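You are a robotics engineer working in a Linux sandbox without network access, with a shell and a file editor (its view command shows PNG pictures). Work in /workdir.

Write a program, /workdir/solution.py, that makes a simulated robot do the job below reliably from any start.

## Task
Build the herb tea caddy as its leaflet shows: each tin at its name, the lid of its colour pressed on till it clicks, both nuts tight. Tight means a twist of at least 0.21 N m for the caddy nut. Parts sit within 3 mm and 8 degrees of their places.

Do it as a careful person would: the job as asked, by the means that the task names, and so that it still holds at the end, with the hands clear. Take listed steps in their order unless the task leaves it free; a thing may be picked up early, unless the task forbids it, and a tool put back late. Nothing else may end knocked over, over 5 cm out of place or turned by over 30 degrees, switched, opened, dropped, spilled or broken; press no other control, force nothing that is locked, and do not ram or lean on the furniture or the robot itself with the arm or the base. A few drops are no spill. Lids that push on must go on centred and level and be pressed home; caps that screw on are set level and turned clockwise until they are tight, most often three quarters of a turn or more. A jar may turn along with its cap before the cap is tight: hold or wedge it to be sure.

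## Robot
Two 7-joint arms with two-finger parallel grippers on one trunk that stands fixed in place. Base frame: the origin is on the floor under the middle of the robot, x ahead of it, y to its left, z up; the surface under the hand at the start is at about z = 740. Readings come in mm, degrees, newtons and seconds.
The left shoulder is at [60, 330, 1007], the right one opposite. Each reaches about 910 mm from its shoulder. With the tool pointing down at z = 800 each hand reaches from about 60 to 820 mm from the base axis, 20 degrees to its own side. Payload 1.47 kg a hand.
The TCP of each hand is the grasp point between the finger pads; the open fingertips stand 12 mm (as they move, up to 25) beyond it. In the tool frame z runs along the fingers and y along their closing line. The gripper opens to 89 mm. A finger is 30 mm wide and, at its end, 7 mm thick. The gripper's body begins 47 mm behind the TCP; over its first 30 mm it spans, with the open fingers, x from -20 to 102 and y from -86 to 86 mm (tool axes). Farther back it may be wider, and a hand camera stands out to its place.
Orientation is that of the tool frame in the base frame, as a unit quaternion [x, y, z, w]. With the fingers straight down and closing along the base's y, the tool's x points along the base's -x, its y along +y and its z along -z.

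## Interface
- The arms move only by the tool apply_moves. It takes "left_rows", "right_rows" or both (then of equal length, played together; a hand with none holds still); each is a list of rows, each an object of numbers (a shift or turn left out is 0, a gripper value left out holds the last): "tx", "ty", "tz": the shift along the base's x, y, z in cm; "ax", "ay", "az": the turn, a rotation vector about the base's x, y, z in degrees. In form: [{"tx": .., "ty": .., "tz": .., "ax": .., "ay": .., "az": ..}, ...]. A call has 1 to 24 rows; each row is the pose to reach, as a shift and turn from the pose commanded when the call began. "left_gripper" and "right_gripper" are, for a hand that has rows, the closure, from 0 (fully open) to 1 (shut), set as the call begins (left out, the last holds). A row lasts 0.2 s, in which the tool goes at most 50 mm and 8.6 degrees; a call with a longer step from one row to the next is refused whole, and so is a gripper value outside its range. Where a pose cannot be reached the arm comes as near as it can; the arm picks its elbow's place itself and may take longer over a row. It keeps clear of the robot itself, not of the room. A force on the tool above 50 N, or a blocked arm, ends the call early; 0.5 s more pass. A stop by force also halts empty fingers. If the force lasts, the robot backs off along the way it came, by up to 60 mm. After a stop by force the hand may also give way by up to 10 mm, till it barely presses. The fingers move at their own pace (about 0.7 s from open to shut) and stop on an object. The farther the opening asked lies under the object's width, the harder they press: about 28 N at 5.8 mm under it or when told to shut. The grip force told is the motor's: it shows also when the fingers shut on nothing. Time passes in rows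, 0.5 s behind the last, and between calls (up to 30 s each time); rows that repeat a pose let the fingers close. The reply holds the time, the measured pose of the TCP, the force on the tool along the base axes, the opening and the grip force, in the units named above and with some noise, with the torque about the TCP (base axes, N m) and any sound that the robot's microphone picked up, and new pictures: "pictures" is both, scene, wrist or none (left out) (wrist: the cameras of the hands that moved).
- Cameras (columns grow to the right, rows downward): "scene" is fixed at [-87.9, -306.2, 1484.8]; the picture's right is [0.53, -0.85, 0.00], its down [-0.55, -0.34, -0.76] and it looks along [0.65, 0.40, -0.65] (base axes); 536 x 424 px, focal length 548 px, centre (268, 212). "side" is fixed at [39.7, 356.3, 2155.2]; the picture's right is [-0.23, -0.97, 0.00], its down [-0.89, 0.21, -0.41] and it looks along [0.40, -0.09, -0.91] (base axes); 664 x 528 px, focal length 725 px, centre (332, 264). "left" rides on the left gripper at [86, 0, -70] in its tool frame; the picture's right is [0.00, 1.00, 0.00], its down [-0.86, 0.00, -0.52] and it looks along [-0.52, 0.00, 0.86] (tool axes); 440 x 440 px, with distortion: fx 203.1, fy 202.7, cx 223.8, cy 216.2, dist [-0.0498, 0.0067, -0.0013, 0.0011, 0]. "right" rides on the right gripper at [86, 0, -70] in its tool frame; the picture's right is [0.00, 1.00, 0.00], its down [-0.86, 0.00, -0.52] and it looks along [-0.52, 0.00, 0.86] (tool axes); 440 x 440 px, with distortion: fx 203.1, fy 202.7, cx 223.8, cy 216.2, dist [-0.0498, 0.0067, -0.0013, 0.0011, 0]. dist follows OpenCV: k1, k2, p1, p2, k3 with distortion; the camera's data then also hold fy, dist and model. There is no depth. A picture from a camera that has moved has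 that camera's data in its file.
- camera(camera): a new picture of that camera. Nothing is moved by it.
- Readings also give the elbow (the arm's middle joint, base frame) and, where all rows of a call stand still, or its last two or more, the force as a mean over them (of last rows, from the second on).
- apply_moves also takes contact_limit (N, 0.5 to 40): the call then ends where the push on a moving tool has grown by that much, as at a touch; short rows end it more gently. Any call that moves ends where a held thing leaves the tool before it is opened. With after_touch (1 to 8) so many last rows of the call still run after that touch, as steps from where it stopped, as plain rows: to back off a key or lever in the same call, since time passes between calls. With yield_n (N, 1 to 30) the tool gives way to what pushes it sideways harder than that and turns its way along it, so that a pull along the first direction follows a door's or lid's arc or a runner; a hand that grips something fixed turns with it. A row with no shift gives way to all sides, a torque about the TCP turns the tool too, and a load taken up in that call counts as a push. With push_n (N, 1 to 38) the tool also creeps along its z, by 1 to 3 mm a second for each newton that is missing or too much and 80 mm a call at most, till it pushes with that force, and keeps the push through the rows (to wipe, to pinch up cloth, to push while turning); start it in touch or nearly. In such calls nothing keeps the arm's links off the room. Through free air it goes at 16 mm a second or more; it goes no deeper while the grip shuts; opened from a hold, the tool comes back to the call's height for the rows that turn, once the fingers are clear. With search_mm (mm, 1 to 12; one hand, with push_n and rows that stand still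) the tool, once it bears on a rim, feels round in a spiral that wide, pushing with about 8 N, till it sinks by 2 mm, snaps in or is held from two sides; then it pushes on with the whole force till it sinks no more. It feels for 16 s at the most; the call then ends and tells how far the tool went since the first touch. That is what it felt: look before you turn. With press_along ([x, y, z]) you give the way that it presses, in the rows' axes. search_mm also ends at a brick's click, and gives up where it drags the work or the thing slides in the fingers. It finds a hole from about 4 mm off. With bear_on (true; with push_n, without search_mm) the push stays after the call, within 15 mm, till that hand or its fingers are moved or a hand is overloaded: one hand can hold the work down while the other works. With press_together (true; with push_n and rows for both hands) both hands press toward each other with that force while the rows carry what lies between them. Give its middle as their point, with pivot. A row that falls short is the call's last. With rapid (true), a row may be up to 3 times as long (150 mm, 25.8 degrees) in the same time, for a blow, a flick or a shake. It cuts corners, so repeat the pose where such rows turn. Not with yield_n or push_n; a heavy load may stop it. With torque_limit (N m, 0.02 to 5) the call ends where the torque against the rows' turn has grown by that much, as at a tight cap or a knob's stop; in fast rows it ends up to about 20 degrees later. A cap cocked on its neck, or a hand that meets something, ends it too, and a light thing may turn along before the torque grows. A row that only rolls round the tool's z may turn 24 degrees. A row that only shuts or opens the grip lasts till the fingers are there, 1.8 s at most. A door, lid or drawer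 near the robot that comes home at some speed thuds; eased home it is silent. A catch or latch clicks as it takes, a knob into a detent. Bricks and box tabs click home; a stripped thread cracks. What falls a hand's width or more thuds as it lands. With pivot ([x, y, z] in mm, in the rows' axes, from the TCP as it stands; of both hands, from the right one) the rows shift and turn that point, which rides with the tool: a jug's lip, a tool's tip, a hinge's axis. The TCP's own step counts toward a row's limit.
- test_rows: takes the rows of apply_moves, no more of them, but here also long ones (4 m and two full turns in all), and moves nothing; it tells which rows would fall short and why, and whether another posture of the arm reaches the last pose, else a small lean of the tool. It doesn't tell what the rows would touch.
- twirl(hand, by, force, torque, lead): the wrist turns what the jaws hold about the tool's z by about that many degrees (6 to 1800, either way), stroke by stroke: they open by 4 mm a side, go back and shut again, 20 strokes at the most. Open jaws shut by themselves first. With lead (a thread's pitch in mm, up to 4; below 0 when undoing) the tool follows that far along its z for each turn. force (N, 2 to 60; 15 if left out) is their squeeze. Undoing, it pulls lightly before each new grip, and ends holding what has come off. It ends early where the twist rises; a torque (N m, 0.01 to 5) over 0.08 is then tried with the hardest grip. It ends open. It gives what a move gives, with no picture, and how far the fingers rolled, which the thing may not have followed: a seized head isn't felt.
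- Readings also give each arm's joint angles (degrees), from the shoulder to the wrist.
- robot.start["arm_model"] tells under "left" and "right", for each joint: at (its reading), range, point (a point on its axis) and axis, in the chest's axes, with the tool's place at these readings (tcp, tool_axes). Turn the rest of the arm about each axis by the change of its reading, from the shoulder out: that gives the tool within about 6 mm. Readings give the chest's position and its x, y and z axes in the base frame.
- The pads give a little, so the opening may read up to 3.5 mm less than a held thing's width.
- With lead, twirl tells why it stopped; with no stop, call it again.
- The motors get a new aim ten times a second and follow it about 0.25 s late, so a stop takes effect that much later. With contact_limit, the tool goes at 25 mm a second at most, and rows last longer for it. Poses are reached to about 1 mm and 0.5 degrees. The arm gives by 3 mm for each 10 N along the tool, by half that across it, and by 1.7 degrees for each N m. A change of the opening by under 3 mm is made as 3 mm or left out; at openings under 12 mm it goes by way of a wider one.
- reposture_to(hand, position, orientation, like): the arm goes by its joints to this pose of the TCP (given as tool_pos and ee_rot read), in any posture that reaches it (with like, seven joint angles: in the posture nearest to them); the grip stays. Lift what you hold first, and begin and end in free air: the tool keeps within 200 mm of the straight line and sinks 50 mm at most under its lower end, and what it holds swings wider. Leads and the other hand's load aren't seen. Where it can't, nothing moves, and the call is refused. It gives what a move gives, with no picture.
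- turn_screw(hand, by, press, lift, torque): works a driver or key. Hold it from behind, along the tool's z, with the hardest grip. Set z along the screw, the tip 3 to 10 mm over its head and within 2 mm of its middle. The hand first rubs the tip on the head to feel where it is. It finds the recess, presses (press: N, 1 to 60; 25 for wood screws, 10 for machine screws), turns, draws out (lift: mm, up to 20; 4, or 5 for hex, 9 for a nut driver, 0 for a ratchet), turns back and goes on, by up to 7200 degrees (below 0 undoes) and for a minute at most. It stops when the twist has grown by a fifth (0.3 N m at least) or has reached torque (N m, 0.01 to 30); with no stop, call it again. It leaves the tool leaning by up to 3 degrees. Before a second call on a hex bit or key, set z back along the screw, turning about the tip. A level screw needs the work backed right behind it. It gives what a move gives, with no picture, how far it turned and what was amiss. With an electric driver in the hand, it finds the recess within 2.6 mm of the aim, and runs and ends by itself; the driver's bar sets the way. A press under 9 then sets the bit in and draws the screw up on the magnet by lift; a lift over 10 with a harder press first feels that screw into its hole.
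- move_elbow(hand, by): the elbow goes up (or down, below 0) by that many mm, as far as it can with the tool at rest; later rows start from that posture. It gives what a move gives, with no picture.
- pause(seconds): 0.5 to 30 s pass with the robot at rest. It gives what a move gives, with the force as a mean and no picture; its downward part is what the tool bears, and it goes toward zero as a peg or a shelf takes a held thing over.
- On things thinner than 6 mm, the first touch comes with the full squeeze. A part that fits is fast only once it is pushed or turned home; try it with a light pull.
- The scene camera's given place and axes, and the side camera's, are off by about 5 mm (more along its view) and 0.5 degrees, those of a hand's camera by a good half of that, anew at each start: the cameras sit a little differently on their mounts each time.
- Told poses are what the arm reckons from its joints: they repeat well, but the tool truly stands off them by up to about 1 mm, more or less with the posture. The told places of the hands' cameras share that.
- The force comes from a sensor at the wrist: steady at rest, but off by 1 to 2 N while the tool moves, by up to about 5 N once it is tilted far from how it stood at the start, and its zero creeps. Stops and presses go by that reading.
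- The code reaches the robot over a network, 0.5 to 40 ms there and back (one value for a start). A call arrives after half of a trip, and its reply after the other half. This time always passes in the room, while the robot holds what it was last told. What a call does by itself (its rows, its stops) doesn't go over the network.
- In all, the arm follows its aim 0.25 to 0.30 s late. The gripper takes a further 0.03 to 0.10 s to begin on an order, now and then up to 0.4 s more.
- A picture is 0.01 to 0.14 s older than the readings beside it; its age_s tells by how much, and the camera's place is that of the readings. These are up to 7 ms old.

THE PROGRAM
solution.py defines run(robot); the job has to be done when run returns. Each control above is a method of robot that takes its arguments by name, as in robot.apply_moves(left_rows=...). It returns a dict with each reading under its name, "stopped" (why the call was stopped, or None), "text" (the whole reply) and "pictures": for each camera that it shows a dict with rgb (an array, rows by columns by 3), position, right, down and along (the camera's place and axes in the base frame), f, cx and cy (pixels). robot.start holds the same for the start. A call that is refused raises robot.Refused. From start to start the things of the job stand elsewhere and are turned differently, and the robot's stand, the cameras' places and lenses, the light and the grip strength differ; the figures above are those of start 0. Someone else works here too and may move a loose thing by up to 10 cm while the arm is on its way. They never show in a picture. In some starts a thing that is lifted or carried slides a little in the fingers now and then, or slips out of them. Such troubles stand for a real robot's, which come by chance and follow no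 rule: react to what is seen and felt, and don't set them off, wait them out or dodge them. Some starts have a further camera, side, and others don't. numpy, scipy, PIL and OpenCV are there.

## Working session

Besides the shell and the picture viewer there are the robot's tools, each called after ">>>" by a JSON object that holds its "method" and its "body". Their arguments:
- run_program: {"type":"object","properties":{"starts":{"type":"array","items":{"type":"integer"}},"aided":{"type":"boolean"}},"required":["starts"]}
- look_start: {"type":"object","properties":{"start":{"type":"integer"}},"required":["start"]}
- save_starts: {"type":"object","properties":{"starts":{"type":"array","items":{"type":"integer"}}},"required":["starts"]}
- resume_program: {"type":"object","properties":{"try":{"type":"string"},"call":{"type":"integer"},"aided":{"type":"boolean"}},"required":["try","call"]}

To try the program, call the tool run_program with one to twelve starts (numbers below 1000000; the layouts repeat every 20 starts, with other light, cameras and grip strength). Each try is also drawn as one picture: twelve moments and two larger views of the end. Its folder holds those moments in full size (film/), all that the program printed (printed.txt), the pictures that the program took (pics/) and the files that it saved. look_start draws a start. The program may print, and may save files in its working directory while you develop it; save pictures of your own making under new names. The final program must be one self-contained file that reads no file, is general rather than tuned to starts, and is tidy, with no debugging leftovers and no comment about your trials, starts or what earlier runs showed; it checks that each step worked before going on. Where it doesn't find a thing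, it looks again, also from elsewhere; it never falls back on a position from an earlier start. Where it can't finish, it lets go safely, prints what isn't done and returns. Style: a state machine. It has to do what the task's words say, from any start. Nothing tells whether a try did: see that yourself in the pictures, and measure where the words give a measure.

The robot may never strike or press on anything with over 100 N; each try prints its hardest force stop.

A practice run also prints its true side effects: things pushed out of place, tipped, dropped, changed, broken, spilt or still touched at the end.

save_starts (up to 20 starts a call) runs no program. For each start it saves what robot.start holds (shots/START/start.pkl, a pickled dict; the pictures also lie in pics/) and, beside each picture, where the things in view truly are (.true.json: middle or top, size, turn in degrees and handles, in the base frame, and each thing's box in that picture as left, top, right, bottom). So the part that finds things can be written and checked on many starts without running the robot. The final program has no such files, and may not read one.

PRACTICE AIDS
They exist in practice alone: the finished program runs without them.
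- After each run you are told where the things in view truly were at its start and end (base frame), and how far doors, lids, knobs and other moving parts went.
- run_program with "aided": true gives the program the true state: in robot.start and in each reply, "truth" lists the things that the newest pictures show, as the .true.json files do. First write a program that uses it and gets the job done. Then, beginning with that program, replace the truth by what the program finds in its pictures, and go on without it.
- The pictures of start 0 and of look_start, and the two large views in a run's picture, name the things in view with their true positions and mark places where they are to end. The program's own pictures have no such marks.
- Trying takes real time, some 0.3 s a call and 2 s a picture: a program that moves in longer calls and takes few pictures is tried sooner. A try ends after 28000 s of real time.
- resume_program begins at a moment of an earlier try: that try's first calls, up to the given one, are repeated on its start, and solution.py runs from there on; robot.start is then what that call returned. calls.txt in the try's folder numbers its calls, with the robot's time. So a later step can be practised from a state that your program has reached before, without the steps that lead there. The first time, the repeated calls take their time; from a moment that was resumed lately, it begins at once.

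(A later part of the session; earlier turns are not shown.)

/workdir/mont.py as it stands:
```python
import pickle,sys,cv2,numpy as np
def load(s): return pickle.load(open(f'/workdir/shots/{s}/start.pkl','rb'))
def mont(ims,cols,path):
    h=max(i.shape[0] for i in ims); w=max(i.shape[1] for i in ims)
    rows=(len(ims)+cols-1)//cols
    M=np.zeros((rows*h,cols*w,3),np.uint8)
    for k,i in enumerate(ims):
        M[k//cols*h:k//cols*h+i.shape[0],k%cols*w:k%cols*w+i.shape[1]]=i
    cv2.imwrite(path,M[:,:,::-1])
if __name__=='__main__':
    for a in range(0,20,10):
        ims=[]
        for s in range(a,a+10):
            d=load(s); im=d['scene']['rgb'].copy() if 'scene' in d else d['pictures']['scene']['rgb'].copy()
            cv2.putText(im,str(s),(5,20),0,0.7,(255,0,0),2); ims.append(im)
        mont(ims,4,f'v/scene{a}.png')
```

```bash
cd /workdir && W=190 ./lg 045_start220 'DROPPING blue lid' 150 | grep -v "^#" | head -90
```

```text
DROPPING blue lid [-52.4 -37.5 75.9|-135.2/4.5]
!!TROUBLE dropped
blue lid: dropped
RECOVER: blue lid  (t 1461)
SEARCH: blue lid  (t 1464)
refit box v168(3) ok e0.93 c0.81 d[ 0.1 -0.   0. ] r[ 0. -0. -0.] -> [555.4 237.5 789.7|18.1/0.0]
true box d[1.4 0.5 0.7] yaw0.1
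find blue lid e0.93 c0.80 [686.9 182.6 765.2|-70.0/90.8] 14s
NEAR true blue lid at box [106.9 -99.7 -24.7] tilt 91 yaw -159 found
SEARCH: blue lid  (t 1478)
refit box v171(3) ok e0.85 c0.81 d[-0.1  0.3  0. ] r[-0. -0.  0.] -> [555.3 237.8 789.7|18.1/0.0]
true box d[1.3 0.8 0.7] yaw0.1
find blue lid e0.95 c0.86 [686.6 183.0 765.1|-155.7/90.2] 16s
NEAR true blue lid at box [ 106.8 -100.   -24.7] tilt 91 yaw -159 found
LOCATE: blue lid  (t 1508)
plan blue lid right tool [673.4 170.5 798.7|21.4/26.6] tw162 slack25 pitch90 gap21 spot None 0.9s
refit blue lid v173(5) ok e0.85 c0.92 d[0.4 0.2 0.5] r[-0.8 -0.3 -0.3] -> [687.0 183.2 765.7|-142.3/91.0]
true blue lid d[1.5 0.7 0.8] tilt0(91) yaw0.0 
refit blue lid v173(1) ok e0.89 c0.95 d[-0.7  0.1 -0. ] r[-0.   0.   0.2] -> [686.3 183.3 764.4|-142.1/91.0]
true blue lid d[ 0.8  0.8 -0.5] tilt0(91) yaw0.0 
flip? blue lid as is e0.66 c0.87 flipped e0.88 c0.86 FLIPPED
plan blue lid right tool [690.7 155.8 780.9|-45.2/49.6] tw85 slack21 pitch45 gap61 spot [534.9 78.2 754.0|-135.0/0.0] 0.5s
refit blue lid v175(7) ok e0.74 c0.50 d[-1.1 -0.6 -1.4] r[ 0.5  0.2 -0.2] -> [691.4 169.8 765.6|-146.0/89.2]
true blue lid d[0.9 0.3 0.5] tilt-2(91) yaw0.0 
refit blue lid v175(1) ok e0.78 c0.54 d[-0.9  1.7  0. ] r[-0.   0.   0.5] -> [690.5 171.5 764.6|-145.5/89.2]
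true blue lid d[-0.   2.  -0.5] tilt-2(91) yaw0.0 
flip? blue lid as is e0.48 c0.73 flipped e0.83 c0.75 FLIPPED
plan blue lid right tool [672.6 170.8 798.4|22.0/26.6] tw162 slack25 pitch90 gap21 spot None 1.0s
refit blue lid v177(9) ok e0.79 c0.94 d[1.2 0.5 1.3] r[-0.2 -0.1 -0.4] -> [687.0 183.3 766.0|-139.3/91.2]
true blue lid d[1.5 0.8 1.1] tilt0(91) yaw0.0 
refit blue lid v177(1) ok e0.89 c0.97 d[-0.7 -0.2 -0. ] r[-0.   0.   0.2] -> [686.3 183.1 764.4|-139.1/91.2]
true blue lid d[ 0.8  0.6 -0.5] tilt0(91) yaw0.0 
flip? blue lid as is e0.66 c0.88 flipped e0.84 c0.87 FLIPPED
!!TROUBLE it does not show clearly
blue lid: it does not show clearly
RECOVER: blue lid  (t 1560)
SEARCH: blue lid  (t 1562)
refit box v180(3) ok e0.80 c0.77 d[-0.2 -0.1  0. ] r[-0.  -0.  -0.1] -> [555.1 237.7 789.7|18.0/0.0]
true box d[1.1 0.7 0.7] yaw0.0
find blue lid e0.96 c0.83 [686.4 182.9 765.1|120.9/89.9] 16s
NEAR true blue lid at box [107.2 -99.8 -24.7] tilt 91 yaw -159 found
LOCATE: blue lid  (t 1582)
plan blue lid right tool [671.5 169.5 797.6|21.2/30.0] tw162 slack37 pitch90 gap21 spot None 0.9s
refit blue lid v182(5) ok e0.87 c0.92 d[0.6 0.4 0.5] r[-0.5 -0.2 -0.4] -> [687.1 183.3 765.7|-70.7/90.5]
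true blue lid d[1.5 0.7 0.7] tilt-1(91) yaw0.0 
refit blue lid v182(1) ok e0.90 c0.96 d[-0.6  0.2 -0. ] r[-0.   0.   0.3] -> [686.5 183.4 764.3|-70.7/90.5]
true blue lid d[ 1.   0.9 -0.7] tilt-1(91) yaw0.0 
flip? blue lid as is e0.62 c0.87 flipped e0.85 c0.87 FLIPPED
plan blue lid right tool [690.5 155.6 780.3|-42.5/51.7] tw86 slack28 pitch45 gap56 spot [534.7 78.2 754.0|-135.0/0.0] 0.5s
refit blue lid v184(7) ok e0.79 c0.55 d[-1.5 -0.9 -1.7] r[ 0.4  0.2 -0.3] -> [691.4 169.7 765.3|-73.4/89.8]
true blue lid d[0.9 0.2 0.3] tilt-1(91) yaw0.0 
refit blue lid v184(1) ok e0.78 c0.64 d[-1.   2.3  0. ] r[ 0.  -0.  -4.3] -> [690.4 172.0 764.3|-73.5/89.8]
true blue lid d[ 0.4  2.7 -0.7] tilt-1(91) yaw0.0 
flip? blue lid as is e0.60 c0.71 flipped e0.85 c0.77 FLIPPED
plan blue lid right tool [668.8 169.0 801.4|21.1/30.0] tw162 slack39 pitch90 gap21 spot None 0.9s
refit blue lid v186(9) ok e0.89 c0.91 d[0.7 0.2 1. ] r[-0.5 -0.2 -0.1] -> [686.9 183.2 765.6|-70.3/90.7]
true blue lid d[1.4 0.7 0.7] tilt-0(91) yaw0.0 
refit blue lid v186(1) ok e0.89 c0.94 d[-0.4  0.1 -0. ] r[-0.   0.   0.3] -> [686.6 183.4 764.2|-70.3/90.7]
true blue lid d[ 1.1  0.8 -0.7] tilt-0(91) yaw0.0 
flip? blue lid as is e0.69 c0.87 flipped e0.89 c0.86 FLIPPED
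!!TROUBLE it does not show clearly
blue lid: it does not show clearly
RECOVER: blue lid  (t 1632)
SEARCH: blue lid  (t 1634)
refit box v189(3) ok e0.84 c0.84 d[ 0.1 -0.1  0. ] r[-0.  -0.   0.2] -> [555.3 237.6 789.7|18.2/0.0]
true box d[1.3 0.6 0.7] yaw0.2
find blue lid e0.97 c0.83 [686.7 182.9 764.8|-98.2/90.4] 14s
NEAR true blue lid at box [ 106.8 -100.   -24.7] tilt 91 yaw -159 found
LOCATE: blue lid  (t 1654)
plan blue lid right tool [671.8 169.8 797.3|21.4/29.8] tw162 slack36 pitch90 gap21 spot None 0.9s
refit blue lid v191(5) ok e0.88 c0.87 d[0.3 0.2 0.9] r[-0.3 -0.1 -0.4] -> [687.0 183.1 765.7|-84.8/90.8]
true blue lid d[1.5 0.6 0.8] tilt-0(91) yaw0.0 
refit blue lid v191(1) ok e0.92 c0.95 d[-0.6  0.4 -0. ] r[-0.   0.   0.5] -> [686.3 183.5 764.3|-84.8/90.8]
true blue lid d[ 0.9  1.  -0.6] tilt-0(91) yaw0.0 
flip? blue lid as is e0.59 c0.86 flipped e0.86 c0.87 FLIPPED
plan blue lid right tool [690.0 155.5 781.2|-42.7/51.4] tw86 slack28 pitch45 gap56 spot [534.9 78.2 754.0|-135.0/0.0] 0.5s
refit blue lid v193(7) ok e0.72 c0.52 d[-0.9 -0.7 -2.2] r[ 0.3  0.1 -0.3] -> [691.4 169.7 765.6|-90.7/89.5]
true blue lid d[0.9 0.3 0.6] tilt-2(91) yaw0.0 
refit blue lid v193(1) ok e0.76 c0.61 d[-1.3  2.9  0. ] r[ 0.  -0.  -4.1] -> [690.1 172.7 764.4|-91.2/89.5]
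true blue lid d[ 0.1  3.4 -0.7] tilt-2(91) yaw0.0 MISS
flip? blue lid as is e0.76 c0.61 flipped e0.88 c0.69 FLIPPED
plan blue lid left tool [687.6 183.3 806.0|14.3/0.6] tw207 slack74 pitch90 gap21 spot None 1.1s
refit blue lid v194(1) ok e0.71 c0.79 d[ 5.9 -4.8 -0. ] r[-0.   0.1  6.4] -> [691.7 184.8 764.3|-88.7/90.6]
true blue lid d[ 6.2  2.3 -0.7] tilt-0(91) yaw0.0 MISS
flip? blue lid as is e0.71 c0.79 flipped e0.85 c0.87 FLIPPED
!!TROUBLE it does not show clearly
blue lid: it does not show clearly
RECOVER: blue lid  (t 1706)
SEARCH: blue lid  (t 1707)
```

```bash
cd /workdir && cat dev/show2.py dev/off.py; python dev/show2.py 045 220:169 220:170 220:171 220:172 220:173 220:174 220:175 220:194
```

```text
# show2.py RUN start:pic ... : the three search views after that pic with the pose at the end of the search
exec(open('/workdir/dev/off.py').read())
import os
ims=[]; S=int(os.environ.get('S',250)); Z=float(os.environ.get('Z',2.2)); LL={}
for a in sys.argv[2:]:
    s,i=a.split(':'); i=int(i); L=LL.setdefault(s,None) or Log(sys.argv[1]+'_start'+s); LL[s]=L
    e=[e for e in L.snaps if e['tag']=='search' and e['pics']>i][0]; sc=L.scene(pic=e['pics'],tag='search',last=False)
    t=[p for p in sc.parts if p.name==e['part']][0]
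    for k in (1,2,3):
        im=crop(L.view(i+k),[t],t.middle,S,Z*(0.6 if t.shape.radius>80 else 1),others=sc.others(t)); cv2.putText(im,a,(4,16),0,0.5,(255,255,0),2); ims.append(im)
mont(ims,6,'/tmp/a.png')
import pickle,sys,time,glob,numpy as np
sys.path.insert(0,'/workdir')
from mont import mont
for f in sorted(glob.glob('/workdir/src/p[1-5]_*.py')): exec(compile(open(f).read(),f,'exec'))
np.set_printoptions(suppress=True,precision=1,linewidth=170)
TRUTH=pickle.load(open('/workdir/truth.pkl','rb'))
NAMES={'herb caddy box':'box','long divider':'long divider','cross divider':'cross divider','chamomile tin':'yellow tin','mint tin':'green tin','horchata tin':'pink tin','aniseed tin':'blue tin','guayusa tin':'purple tin','verbena tin':'orange tin','caddy handle':'handle'}
def myname(n): return NAMES.get(n,n.replace('tin lid','lid'))
def loadviews(run):
    S=pickle.load(open(f'/workdir/runs/{run}/shots.pkl','rb')); cams={}; V=[]
    for p in S:
        if 'tool' not in p: continue
        T=Pose(*p['tool'])
        if p['cam'] not in cams: cams[p['cam']]=Camera(p,T); cams[p['cam']].take_balance([q['rgb'] for q in S if q['cam']==p['cam']]); cams[p['cam']].name=p['cam']
        v=View(cams[p['cam']],p,p['gap']); v.tag=p['tag']; V.append(v)
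    return V,cams
def overlay(v,things,sc=2,others=None,fingers=False):
    im=cv2.resize(v.rgb,None,fx=sc,fy=sc,interpolation=cv2.INTER_CUBIC)
    for t in things:
        m=visible_marks(t,v,[o for o in (things if others is None else others) if o is not t])
        for u in (v.project(m[:,:3])+.5)*sc-.5: cv2.circle(im,(int(u[0]*16),int(u[1]*16)),14,(255,0,0),-1,cv2.LINE_AA,4)
    if fingers:
        c=cv2.resize(v.open_pixels([]),None,fx=sc,fy=sc); im[(c>.3)&(c<.7)]=(0,255,255)
    return im
def shape_of(n):
    k=n.split()
    if k[-1]=='lid': return lid_shape(k[0])
    if k[-1]=='tin': return tin_shape(k[0])
    return dict(box=box_shape,leaflet=leaflet_shape,handle=handle_shape,nut=nut_shape,long=lambda:divider_shape(89.5,(-30,30)),cross=lambda:divider_shape(59.5,()),mat=lambda:mat_shape(160,139))[k[0]]()
def found(s): return [Thing(n,shape_of(n),Pose(p,R)) for n,p,R in pickle.load(open(f'/workdir/dev/found{s}.pkl','rb'))]
def survey(s): return loadviews(glob.glob(f'/workdir/runs/01[67]_start{s}')[0].split('/')[-1])
def crop(v,things,p,size=300,sc=4,others=None):
    u=v.project(np.array([p],float))[0]; M=np.array([[sc,0,size/2-sc*u[0]],[0,sc,size/2-sc*u[1]]])
    im=cv2.warpAffine(v.rgb,M,(size,size),flags=cv2.INTER_CUBIC)
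    for t in things:
        m=visible_marks(t,v,[o for o in (things if others is None else others) if o is not t])
        for w in v.project(m[:,:3])@M[:,:2].T+M[:,2]: cv2.circle(im,(int(w[0]*16),int(w[1]*16)),16,(255,0,0),-1,cv2.LINE_AA,4)
    return im
class Log:
    def __init__(s,run):
        run=glob.glob(f'/workdir/runs/{run}*')[0]; s.run=run; s.start=int(run.split('start')[-1])
        s.L=pickle.load(open(run+'/log.pkl','rb')); s.snaps=[e for e in s.L if e['kind']=='snap']; s.refits=[e for e in s.L if e['kind']=='refit']
        s.cams={}
        st=pickle.load(open('/workdir/shots/0/start.pkl','rb'))
        for n,c in s.snaps[-1]['cams'].items():
            cam=Camera(dict(st['pictures'][n],f=c['focal'][0],fy=c['focal'][1],cx=c['centre'][0],cy=c['centre'][1],dist=c['dist']),Pose())
            cam.mount,cam.balance,cam.name=Pose(*c['mount']),c['balance'],n; s.cams[n]=cam
        s.raw={e['index']:e for e in s.L if e['kind']=='view'}; s.V={}
    def view(s,i):
        if i not in s.V:
            e=s.raw[i]; cam=s.cams[e['arm']]; P=Pose(*e['tool'])
            if 'offset' in e: P=P@Pose(e['offset']).inverse()@Pose(s.snaps[-1]['cams'][e['arm']]['offset'])
            s.V[i]=View(cam,cv2.imdecode(e['rgb'],1),P,e['gap']); s.V[i].index=i; s.V[i].gap=e['gap']; s.V[i].truth=e.get('truth')
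        return s.V[i]
    def survey(s):
        n=[e for e in s.snaps if e['tag']=='survey'][0]['pics']
        return [s.view(i) for i in sorted(s.raw) if i<=n]
    def scene(s,pic=None,tag=None,last=True):
        E=[e for e in s.snaps if (pic is None or e['pics']==pic) and (tag is None or e['tag']==tag)]
        e=E[-1 if last else 0]; sc=Scene(); mats=list(sc.mats)
        for n,p,R in e['things']:
            t=mats.pop(0) if n=='mat' else [t for t in (sc.box,sc.leaflet,*sc.parts) if t.name==n][0]
            t.pose=Pose(p,R)
        return sc
def ps(P): return '[%.1f %.1f %.1f|%.0f/%.0f]' % (*P.p, heading(P.x), angle(P.z, UP)) if P else None
def true_of(v,name,near):
    n=name.replace('first ','').replace('second ',''); E=[e for e in (v['truth'] if isinstance(v,dict) else v.truth) or [] if myname(e['name'])==n]
    return min(E,key=lambda e:norm(e['centre']-near)) if E else None
R22=['022_start%d'%s for s in (42,45,49,53,54,57)]
```

View /tmp/a.png

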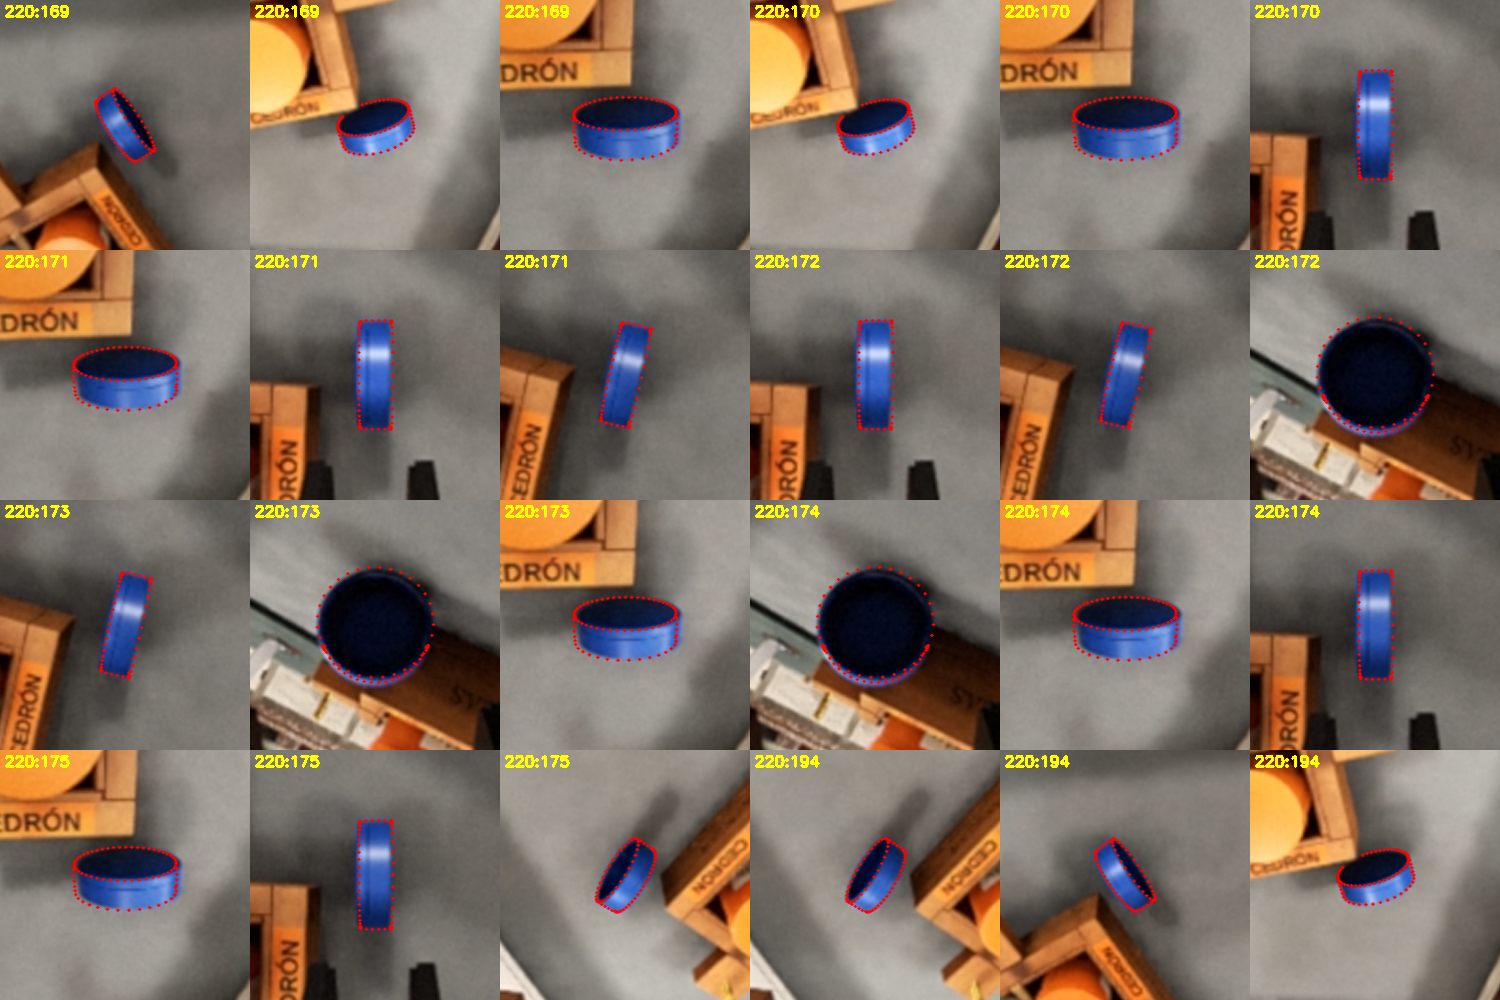

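```bash
cd /workdir && W=200 ./lg 045_start220 'LOCATE: handle' 400 | awk '/LOCATE: first nut/{exit} {print}' | grep -v "true box" | head -170
```

```text
LOCATE: handle  (t 1773)
plan handle left tool [749.4 571.0 836.5|66.7/8.9] tw227 slack24 pitch11 gap38 spot None 0.0s
#856 r n20  -> [299.4 -520.4 1060.1|-38.6/0.5] F[0.1, 0.1, 1.2] T0.02 g32.7/0 
#857 l n0 {'hand': 'left', 'by': 300} -> [300.2 519.5 1060.1|38.3/0.1] F[0.0, 0.4, -0.2] T0.03 g88.3/0 left hand out of reach, approached as far as the arm can: row 1
#858 l n0 {'hand': 'left', 'position': [580.0, 329.9, 1006.9], 'like': [0, 20, 0, 95, 0, 65, 0], 'orientation': [1.0, -6.123233995736766e-17, 0.0, 0.0]} -> [579.5 330.6 1007.8|0.1/0.3] F[-0.4, 1.1, -0
#859 l n11 {gr0.57} -> [739.2 567.3 905.4|66.4/8.6] F[-0.5, 0.9, 0.0] T-0.01 g37.5/0 
refit handle v204(15) ok e0.76 c0.61 d[-0.4 -0.   0.3] r[-0.1 -0.3 -0.1] -> [752.4 572.3 827.9|65.6/2.0]
true handle d[0.7 0.1 0.9] tilt-0(2) yaw-0.4 
refit handle v204(1) ok e0.83 c0.52 d[-0.4  0.1  0. ] r[-0.  -0.  -0.2] -> [751.9 572.5 827.6|65.4/2.0]
true handle d[0.3 0.2 0.6] tilt-0(2) yaw-0.6 
PICK: handle  (t 1784)
#861 l n4  -> [743.1 569.1 875.5|66.4/9.1] F[-0.1, 0.9, -0.3] T0.01 g37.5/0 
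#862 l n10 {cl4} -> [749.2 571.5 836.0|66.4/9.1] F[-0.9, 1.2, -0.4] T0.00 g37.5/0 
refit handle v205(16) ok e0.85 c0.39 d[ 0.   0.3 -0.1] r[-0.3 -0.4  0.2] -> [751.9 572.8 827.5|65.6/2.1]
true handle d[0.6 0.4 0.5] tilt0(2) yaw-0.4 
refit handle v205(1) ok e0.83 c0.33 d[-0.1  0.1  0. ] r[-0.   0.  -0.2] -> [751.8 572.9 827.5|65.4/2.1]
true handle d[0.5 0.5 0.6] tilt0(2) yaw-0.6 
#864 l n2 {gr1.0} -> [748.6 571.7 837.1|66.4/9.0] F[-0.2, 3.1, 2.1] T-0.03 g18.1/28 
LIFT: handle  (t 1790)
#865 l n2  -> [748.3 571.4 840.1|66.4/9.0] F[0.0, 0.8, -1.2] T0.01 g18.1/27 
#866 l n7  -> [748.4 571.9 905.8|66.4/9.1] F[0.0, 0.8, -0.5] T0.01 g0.0/23 row 7 the held thing left the tool; the commanded pose is now the measured one
!!TROUBLE the handle left the fingers
handle: the handle left the fingers
RECOVER: handle  (t 1792)
#867 l n2 {gr0.91} -> [748.5 571.7 905.9|66.4/9.1] F[-0.2, 0.9, -0.2] T0.01 g8.1/0 
#868 l n2  -> [748.5 571.7 905.9|66.4/9.1] F[-0.1, 0.8, -0.4] T0.01 g8.1/0 
SEARCH: handle  (t 1796)
#869 l n22 {gr0.0} -> [725.9 515.6 952.7|-83.8/7.8] F[0.0, 1.1, -0.3] T0.01 g88.8/0 
#870 l n2 {gr0.0} -> [723.9 513.3 955.3|-90.4/7.8] F[0.1, 1.2, -0.2] T0.01 g88.8/0 
#872 l n17 {gr0.0} -> [745.0 570.0 966.6|19.5/15.9] F[-0.1, 0.8, -0.1] T-0.01 g88.8/0 
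#874 l n17 {gr0.0} -> [693.2 602.2 955.5|129.3/8.1] F[0.0, 1.2, -0.5] T0.00 g88.8/0 
refit box v208(3) ok e0.91 c0.51 d[-0.6  0.1  0. ] r[-0.  -0.  -0.2] -> [555.0 237.6 789.7|17.8/0.0]
find handle e0.53 c0.98 [635.9 261.4 799.1|-93.8/119.9] 20s
NEAR true handle at box [340.1 208.2 -32.7] tilt 102 yaw -116 NEARMISS
oracle [850.9 523.7 749.1|-116.3/102.5] e0.74 c0.57
LOCATE: handle  (t 1809)
plan handle NONE
DRAG: handle  (t 1809)
#876 l n20 {gr0.0} -> [798.2 515.4 842.4|14.2/29.8] F[-0.9, 0.7, 0.0] T-0.02 g88.8/0 
refit handle v209(4) ok e0.62 c0.75 d[-0.2 -0.1 -0.1] r[-0.   0.2  0. ] -> [850.7 523.5 749.0|-116.3/102.7]
true handle d[-0.1  1.3  1. ] tilt1(102) yaw-0.3 
refit handle v209(1) ok e0.66 c0.77 d[-0.3 -0.4 -0. ] r[-0. -0. -0.] -> [850.4 523.1 749.0|-116.3/102.7]
true handle d[-0.5  0.9  1. ] tilt1(102) yaw-0.3 
#878 l n2 {gr1.0} -> [798.4 515.4 843.0|14.2/29.9] F[0.2, 1.0, 0.2] T-0.04 g0.0/23 
#879 l n3  -> [819.5 520.6 804.1|14.2/29.9] F[0.0, 1.4, -0.3] T-0.08 g0.0/23 
#880 l n15 {cl2.5} -> [828.8 522.9 787.7|14.2/29.9] F[-0.4, 1.1, -0.1] T-0.06 g0.0/22 row 10 TOUCH
#881 l n22 {'push_n': 4} -> [787.2 444.8 770.0|14.2/30.1] F[1.3, 2.6, 2.3] T-0.04 g0.0/23 
#882 l n2 {'push_n': 4} -> [782.2 437.5 781.3|14.2/29.9] F[0.6, 2.2, 1.0] T-0.04 g0.0/23 
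#883 l n7  -> [747.9 428.2 840.6|14.1/30.2] F[-0.1, 1.1, -0.2] T-0.06 g0.0/23 
SEARCH: handle  (t 1850)
#884 l n20 {gr0.0} -> [755.9 386.9 955.6|-101.1/7.7] F[0.2, 1.0, -0.1] T0.01 g88.8/0 
#886 l n17 {gr0.0} -> [787.0 439.0 966.4|8.3/16.0] F[-0.4, 1.1, -0.1] T-0.02 g88.8/0 
#888 l n17 {gr0.0} -> [742.4 479.1 956.0|118.3/8.1] F[0.0, 1.0, -0.2] T0.00 g88.8/0 
refit box v212(3) ok e0.89 c0.79 d[-0.2 -0.1  0. ] r[ 0.  -0.   0.5] -> [554.9 237.5 789.7|18.3/0.0]
find handle e0.83 c0.67 [852.8 473.7 749.4|56.7/103.1] 25s
NEAR true handle at box [331.7 161.3 -32.7] tilt 102 yaw -123 found
LOCATE: handle  (t 1863)
plan handle NONE
DRAG: handle  (t 1863)
#890 l n19 {gr0.0} -> [800.1 469.2 842.7|10.9/30.1] F[-0.2, 0.8, -0.2] T-0.02 g88.8/0 
refit handle v213(4) ok e0.61 c0.81 d[ 0.1  0.4 -0.6] r[ 0.2  0.3 -0. ] -> [852.9 474.2 748.8|56.7/103.5]
true handle d[0.6 1.1 1.3] tilt1(102) yaw-0.3 
refit handle v213(1) ok e0.65 c0.82 d[ 0.3  0.3 -0. ] r[-0.  -0.   0.1] -> [853.2 474.5 748.8|56.7/103.5]
true handle d[0.8 1.4 1.3] tilt1(102) yaw-0.3 
#892 l n2 {gr1.0} -> [800.2 468.9 843.0|10.7/30.0] F[-0.2, 1.1, 0.1] T-0.06 g0.0/20 
#893 l n3  -> [822.7 473.5 803.8|10.7/30.0] F[-0.5, 0.8, 0.3] T-0.02 g0.0/20 
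#894 l n15 {cl2.5} -> [831.9 475.5 789.1|10.7/30.0] F[-0.2, 1.1, 0.0] T-0.04 g0.0/21 row 10 TOUCH
#895 l n9 {'push_n': 4} -> [814.2 489.0 772.5|10.7/30.1] F[-0.5, 1.2, -0.1] T-0.07 g0.0/20 
#896 l n7  -> [779.2 482.3 832.9|10.7/30.0] F[-0.4, 0.8, -0.1] T-0.03 g0.0/20 
SEARCH: handle  (t 1903)
#897 l n19 {gr0.0} -> [765.2 430.5 947.0|-97.7/16.0] F[-0.4, 1.3, -0.1] T-0.02 g88.8/0 
#899 l n17 {gr0.0} -> [790.5 484.0 963.1|12.1/24.0] F[-0.3, 1.0, -0.4] T-0.04 g88.8/0 
#901 l n17 {gr0.0} -> [745.3 522.4 947.4|121.1/16.1] F[-0.1, 1.0, -0.1] T-0.02 g88.8/0 
refit box v216(3) ok e0.91 c0.81 d[-0.1  0.9  0. ] r[ 0.  -0.  -0.3] -> [554.7 238.3 789.7|18.1/0.0]
find handle e0.83 c0.68 [857.3 474.9 749.2|56.6/102.0] 19s
NEAR true handle at box [335.  161.7 -32.7] tilt 102 yaw -123 found
LOCATE: handle  (t 1915)
plan handle NONE
DRAG: handle  (t 1915)
#903 l n20 {gr0.0} -> [804.1 470.0 842.4|10.5/29.7] F[-0.4, 0.9, -0.3] T-0.04 g88.8/0 
refit handle v217(4) ok e0.57 c0.81 d[-0.5 -0.1 -0.4] r[ 0.3  0.6 -0.1] -> [856.8 474.7 748.8|56.5/102.7]
true handle d[0.5 0.8 0.8] tilt1(102) yaw-0.5 
refit handle v217(1) ok e0.58 c0.81 d[-0.2 -0.3 -0. ] r[-0.  0. -0.] -> [856.6 474.4 748.8|56.5/102.7]
true handle d[0.3 0.5 0.8] tilt1(102) yaw-0.5 
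#905 l n2 {gr1.0} -> [804.4 470.2 843.4|10.5/30.0] F[-0.5, 1.2, -0.1] T-0.08 g0.0/22 
#906 l n3  -> [826.3 474.2 803.8|10.5/30.0] F[-0.4, 1.0, 0.0] T-0.06 g0.0/22 
#907 l n15 {cl2.5} -> [836.5 475.6 787.8|10.5/30.0] F[-0.3, 1.1, -0.2] T-0.05 g0.0/22 row 10 TOUCH
#908 l n22 {'push_n': 4} -> [776.4 414.3 770.0|10.6/30.7] F[1.7, 3.7, 4.4] T-0.06 g0.0/23 
#909 l n2 {'push_n': 4} -> [769.3 406.0 782.2|10.6/30.4] F[1.3, 2.2, 2.6] T-0.05 g0.0/23 
#910 l n7  -> [733.5 399.1 838.4|10.5/29.9] F[-0.5, 0.9, 0.0] T-0.04 g0.0/22 
SEARCH: handle  (t 1953)
#911 l n20 {gr0.0} -> [740.2 356.7 956.0|-103.7/7.9] F[-0.2, 1.1, -0.3] T0.02 g88.8/0 
#913 l n17 {gr0.0} -> [772.3 406.9 966.8|6.4/16.0] F[-0.1, 0.9, -0.2] T-0.02 g88.8/0 
#915 l n17 {gr0.0} -> [730.0 449.7 955.7|116.2/8.1] F[-0.2, 1.0, -0.3] T0.01 g88.8/0 
refit box v220(3) ok e0.84 c0.78 d[ 0.4 -0.1 -0. ] r[-0.   0.   0.1] -> [555.1 238.2 789.7|18.2/0.0]
find handle e0.85 c0.71 [847.0 434.5 749.1|51.9/102.7] 24s
NEAR true handle at box [315.5 127.8 -32.7] tilt 102 yaw -128 found
LOCATE: handle  (t 1966)
plan handle NONE
DRAG: handle  (t 1966)
#917 l n19 {gr0.0} -> [810.0 429.3 852.3|7.7/15.0] F[0.1, 1.6, -0.2] T-0.03 g88.8/0 
refit handle v221(4) ok e0.76 c0.91 d[-0.1 -0.2 -0.2] r[ 0.  0. -0.] -> [846.9 434.2 748.9|51.9/102.8]
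true handle d[0.4 0.9 1. ] tilt1(102) yaw-0.1 
refit handle v221(1) ok e0.78 c0.92 d[-0.2 -0.4 -0. ] r[ 0. -0. -0.] -> [846.7 433.8 748.9|51.9/102.8]
true handle d[0.2 0.4 1. ] tilt1(102) yaw-0.1 
#919 l n2 {gr1.0} -> [810.0 429.2 852.2|7.7/15.0] F[0.2, 1.5, -0.1] T-0.03 g0.0/22 
#920 l n3  -> [820.8 429.6 808.5|7.5/15.0] F[0.1, 1.6, -0.8] T-0.03 g0.0/23 
#921 l n15 {cl2.5} -> [826.6 430.1 788.4|7.5/15.0] F[0.1, 1.0, -0.4] T-0.01 g0.0/22 row 11 TOUCH
#922 l n18 {'push_n': 4} -> [777.8 379.5 782.1|7.5/15.2] F[0.2, 1.1, 2.8] T-0.02 g0.0/23 
#923 l n7  -> [759.5 378.9 848.4|7.6/15.0] F[0.0, 1.1, -0.3] T-0.01 g0.0/22 
SEARCH: handle  (t 2006)
#924 l n20 {gr0.0} -> [750.5 338.5 956.5|-105.5/7.8] F[0.6, 1.0, 0.1] T0.00 g88.8/0 
#926 l n17 {gr0.0} -> [784.4 388.8 966.6|4.6/15.9] F[0.1, 1.1, -0.2] T-0.02 g88.8/0 
#928 l n17 {gr0.0} -> [743.1 431.6 956.0|114.5/8.0] F[0.3, 1.3, -0.4] T0.01 g88.8/0 
refit box v224(3) ok e0.90 c0.78 d[-0.2 -0.1 -0. ] r[ 0.   0.  -0.1] -> [554.9 238.1 789.7|18.1/0.0]
find handle e0.72 c0.74 [827.7 401.5 748.2|53.6/96.7] 23s
NEAR true handle at box [285.4 103.3 -36.7] tilt 95 yaw -126 found
LOCATE: handle  (t 2019)
plan handle left tool [787.9 360.5 767.5|53.6/8.0] tw231 slack12 pitch97 gap36 spot None 0.1s
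#930 l n22 {gr0.0} -> [785.2 406.0 878.3|-40.1/15.1] F[0.0, 1.5, -0.4] T-0.03 g88.8/0 
#931 l n5 {gr0.0} -> [788.0 403.3 864.1|-53.9/15.8] F[0.3, 1.3, -0.1] T-0.02 g88.8/0 
#933 l n21 {gr0.6} -> [782.0 352.7 836.8|53.7/8.1] F[0.1, 1.5, -0.3] T0.02 g35.9/0 
refit handle v226(5) ok e0.68 c0.85 d[-0.1  0.1 -0.3] r[0.  0.1 0. ] -> [827.6 401.5 747.9|53.6/96.8]
true handle d[ 0.8  0.7 -0.2] tilt2(95) yaw-0.4 
refit handle v226(1) ok e0.68 c0.75 d[-0.3  0.3 -0. ] r[ 0.  -0.   0.2] -> [827.3 401.8 747.9|53.9/96.8]
true handle d[ 0.4  0.8 -0.2] tilt2(95) yaw-0.1 
flip? handle as is e0.67 c0.81 flipped e0.22 c0.84 
PICK: handle  (t 2054)
#935 l n4  -> [784.7 356.4 806.5|53.7/8.1] F[0.2, 1.4, 0.0] T0.03 g35.9/0 
#936 l n10 {cl4} -> [787.8 360.2 768.3|53.7/8.1] F[-0.2, 1.5, 0.1] T0.02 g35.9/0 
refit handle v227(6) ok e0.65 c0.76 d[ 0.2 -0.2  0.4] r[-0.1 -0.3 -0.2] -> [827.4 401.6 748.3|53.7/96.5]
true handle d[ 0.6  0.7 -0.1] tilt2(95) yaw-0.3 
refit handle v227(1) ok e0.72 c0.70 d[-0.7 -0.6  0. ] r[ 0.  -0.  -0.1] -> [826.8 401.0 748.3|53.6/96.5]
true handle d[-0.   0.2 -0.1] tilt2(95) yaw-0.4 
#938 l n2 {gr1.0} -> [787.9 360.5 770.3|53.7/8.2] F[0.6, 1.1, 2.6] T0.04 g16.7/28 
LIFT: handle  (t 2059)
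#939 l n2  -> [787.5 360.6 772.0|53.7/8.1] F[-0.4, 1.2, -0.5] T0.01 g16.5/28 
#940 l n7  -> [787.5 360.6 837.9|53.7/8.0] F[-0.1, 1.2, -1.3] T0.01 g15.9/28 
CARRY: handle  (t 2062)
HOLD_OUT: handle  (t 2062)
refit handle v228(1) ok e0.50 c0.71 d[-0.1 -0.  -0.1] r[ 0. -0.  0.] -> [826.8 401.0 818.7|53.7/90.1]
true handle d[-0.3  0.3 -1.3] tilt-1(91) yaw-0.3 
#942 l n19  -> [505.7 24.1 875.8|-0.0/47.9] F[0.3, 0.7, -1.8] T-0.03 g15.9/28 
LOCATE: handle  (t 2067)
plan handle right tool [558.3 -5.3 884.3|-5.9/47.7] tw146 slack243 pitch0 gap38 spot None 0.0s
#943 r n0 {'hand': 'right', 'by': 300} -> [299.6 -520.3 1060.0|-38.5/0.3] F[0.7, -0.5, 1.1] T0.02 g32.7/0 right hand out of reach, approached as far as the arm can: row 1
#944 r n0 {'hand': 'right', 'position': [580.0, -330.1, 1006.9], 'like': [0, 20, 0, 95, 0, 65, 0], 'orientation': [1.0, -6.123233995736766e-17, 0.0, 0.0]} -> [579.7 -330.9 1006.8|0.1/0.2] F[0.6, -0.4,
#945 r n9 {gr0.57} -> [543.2 -53.0 931.1|-6.1/47.6] F[0.6, -0.3, 1.2] T0.08 g37.5/0 
refit handle v229(1) ok e0.83 c0.70 d[-0.1  0.2  1. ] r[0.8 0.2 0.4] -> [559.8 -0.2 880.5|-5.7/48.4]
true handle d[ 0.6 -0.9  0.3] tilt0(48) yaw0.3 
PICK: handle  (t 2074)
#947 r n4  -> [549.3 -34.3 912.3|-5.6/48.4] F[0.8, -0.3, 1.3] T0.09 g37.5/0 
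#948 r n11 {cl4} -> [557.7 -5.5 885.6|-5.6/48.4] F[0.6, -0.7, 1.3] T0.09 g37.5/0 
refit handle v230(1) ok e0.82 c0.52 d[-0.   1.  -0.6] r[ 0.8 -0.1 -0.5] -> [559.8 0.8 880.0|-6.4/49.2]
true handle d[-0.1  0.4  0.2] tilt1(48) yaw-0.4 
#950 r n1 {cl4} -> [557.8 -4.5 884.7|-5.6/48.4] F[1.0, 0.0, 1.2] T0.11 g37.5/0 
#951 r n2 {gr1.0} -> [557.8 -4.5 884.8|-5.7/48.8] F[0.6, 0.1, 1.5] T0.00 g18.1/28 
TAKE_OVER: handle  (t 2080)
#952 l n2 {gr0.64} -> [505.9 24.2 875.7|-0.1/47.8] F[0.0, 0.5, -0.5] T0.00 g32.4/0 
#953 l n7  -> [490.3 74.2 923.1|0.1/47.7] F[0.1, 0.8, -0.7] T-0.02 g32.4/0 
#954 l n14  -> [299.8 519.8 1060.2|38.3/0.4] F[0.2, 0.9, -0.6] T0.02 g32.4/0 
CARRY: handle  (t 2086)
SET_ASIDE: handle  (t 2086)
AIM: handle  (t 2086)
#955 r n13  -> [575.8 -10.7 908.7|0.2/0.5] F[0.6, -0.4, 0.4] T0.01 g18.1/28 
refit handle v231(1) ok e0.72 c0.65 d[ 0.   0.6 -0.1] r[-0.1 -0.1  0.2] -> [576.2 -11.3 901.4|0.0/0.1]
true handle d[0.1 0.8 0.4] tilt-1(1) yaw0.0 
SET_DOWN: handle  (t 2090)
#957 r n3  -> [575.9 -10.1 863.0|0.2/0.5] F[0.4, -0.2, 0.2] T0.01 g18.1/28 
#958 r n15 {cl3} -> [575.8 -9.9 838.9|0.1/0.3] F[0.2, -0.6, 1.0] T0.00 g18.1/28 row 12 TOUCH
```

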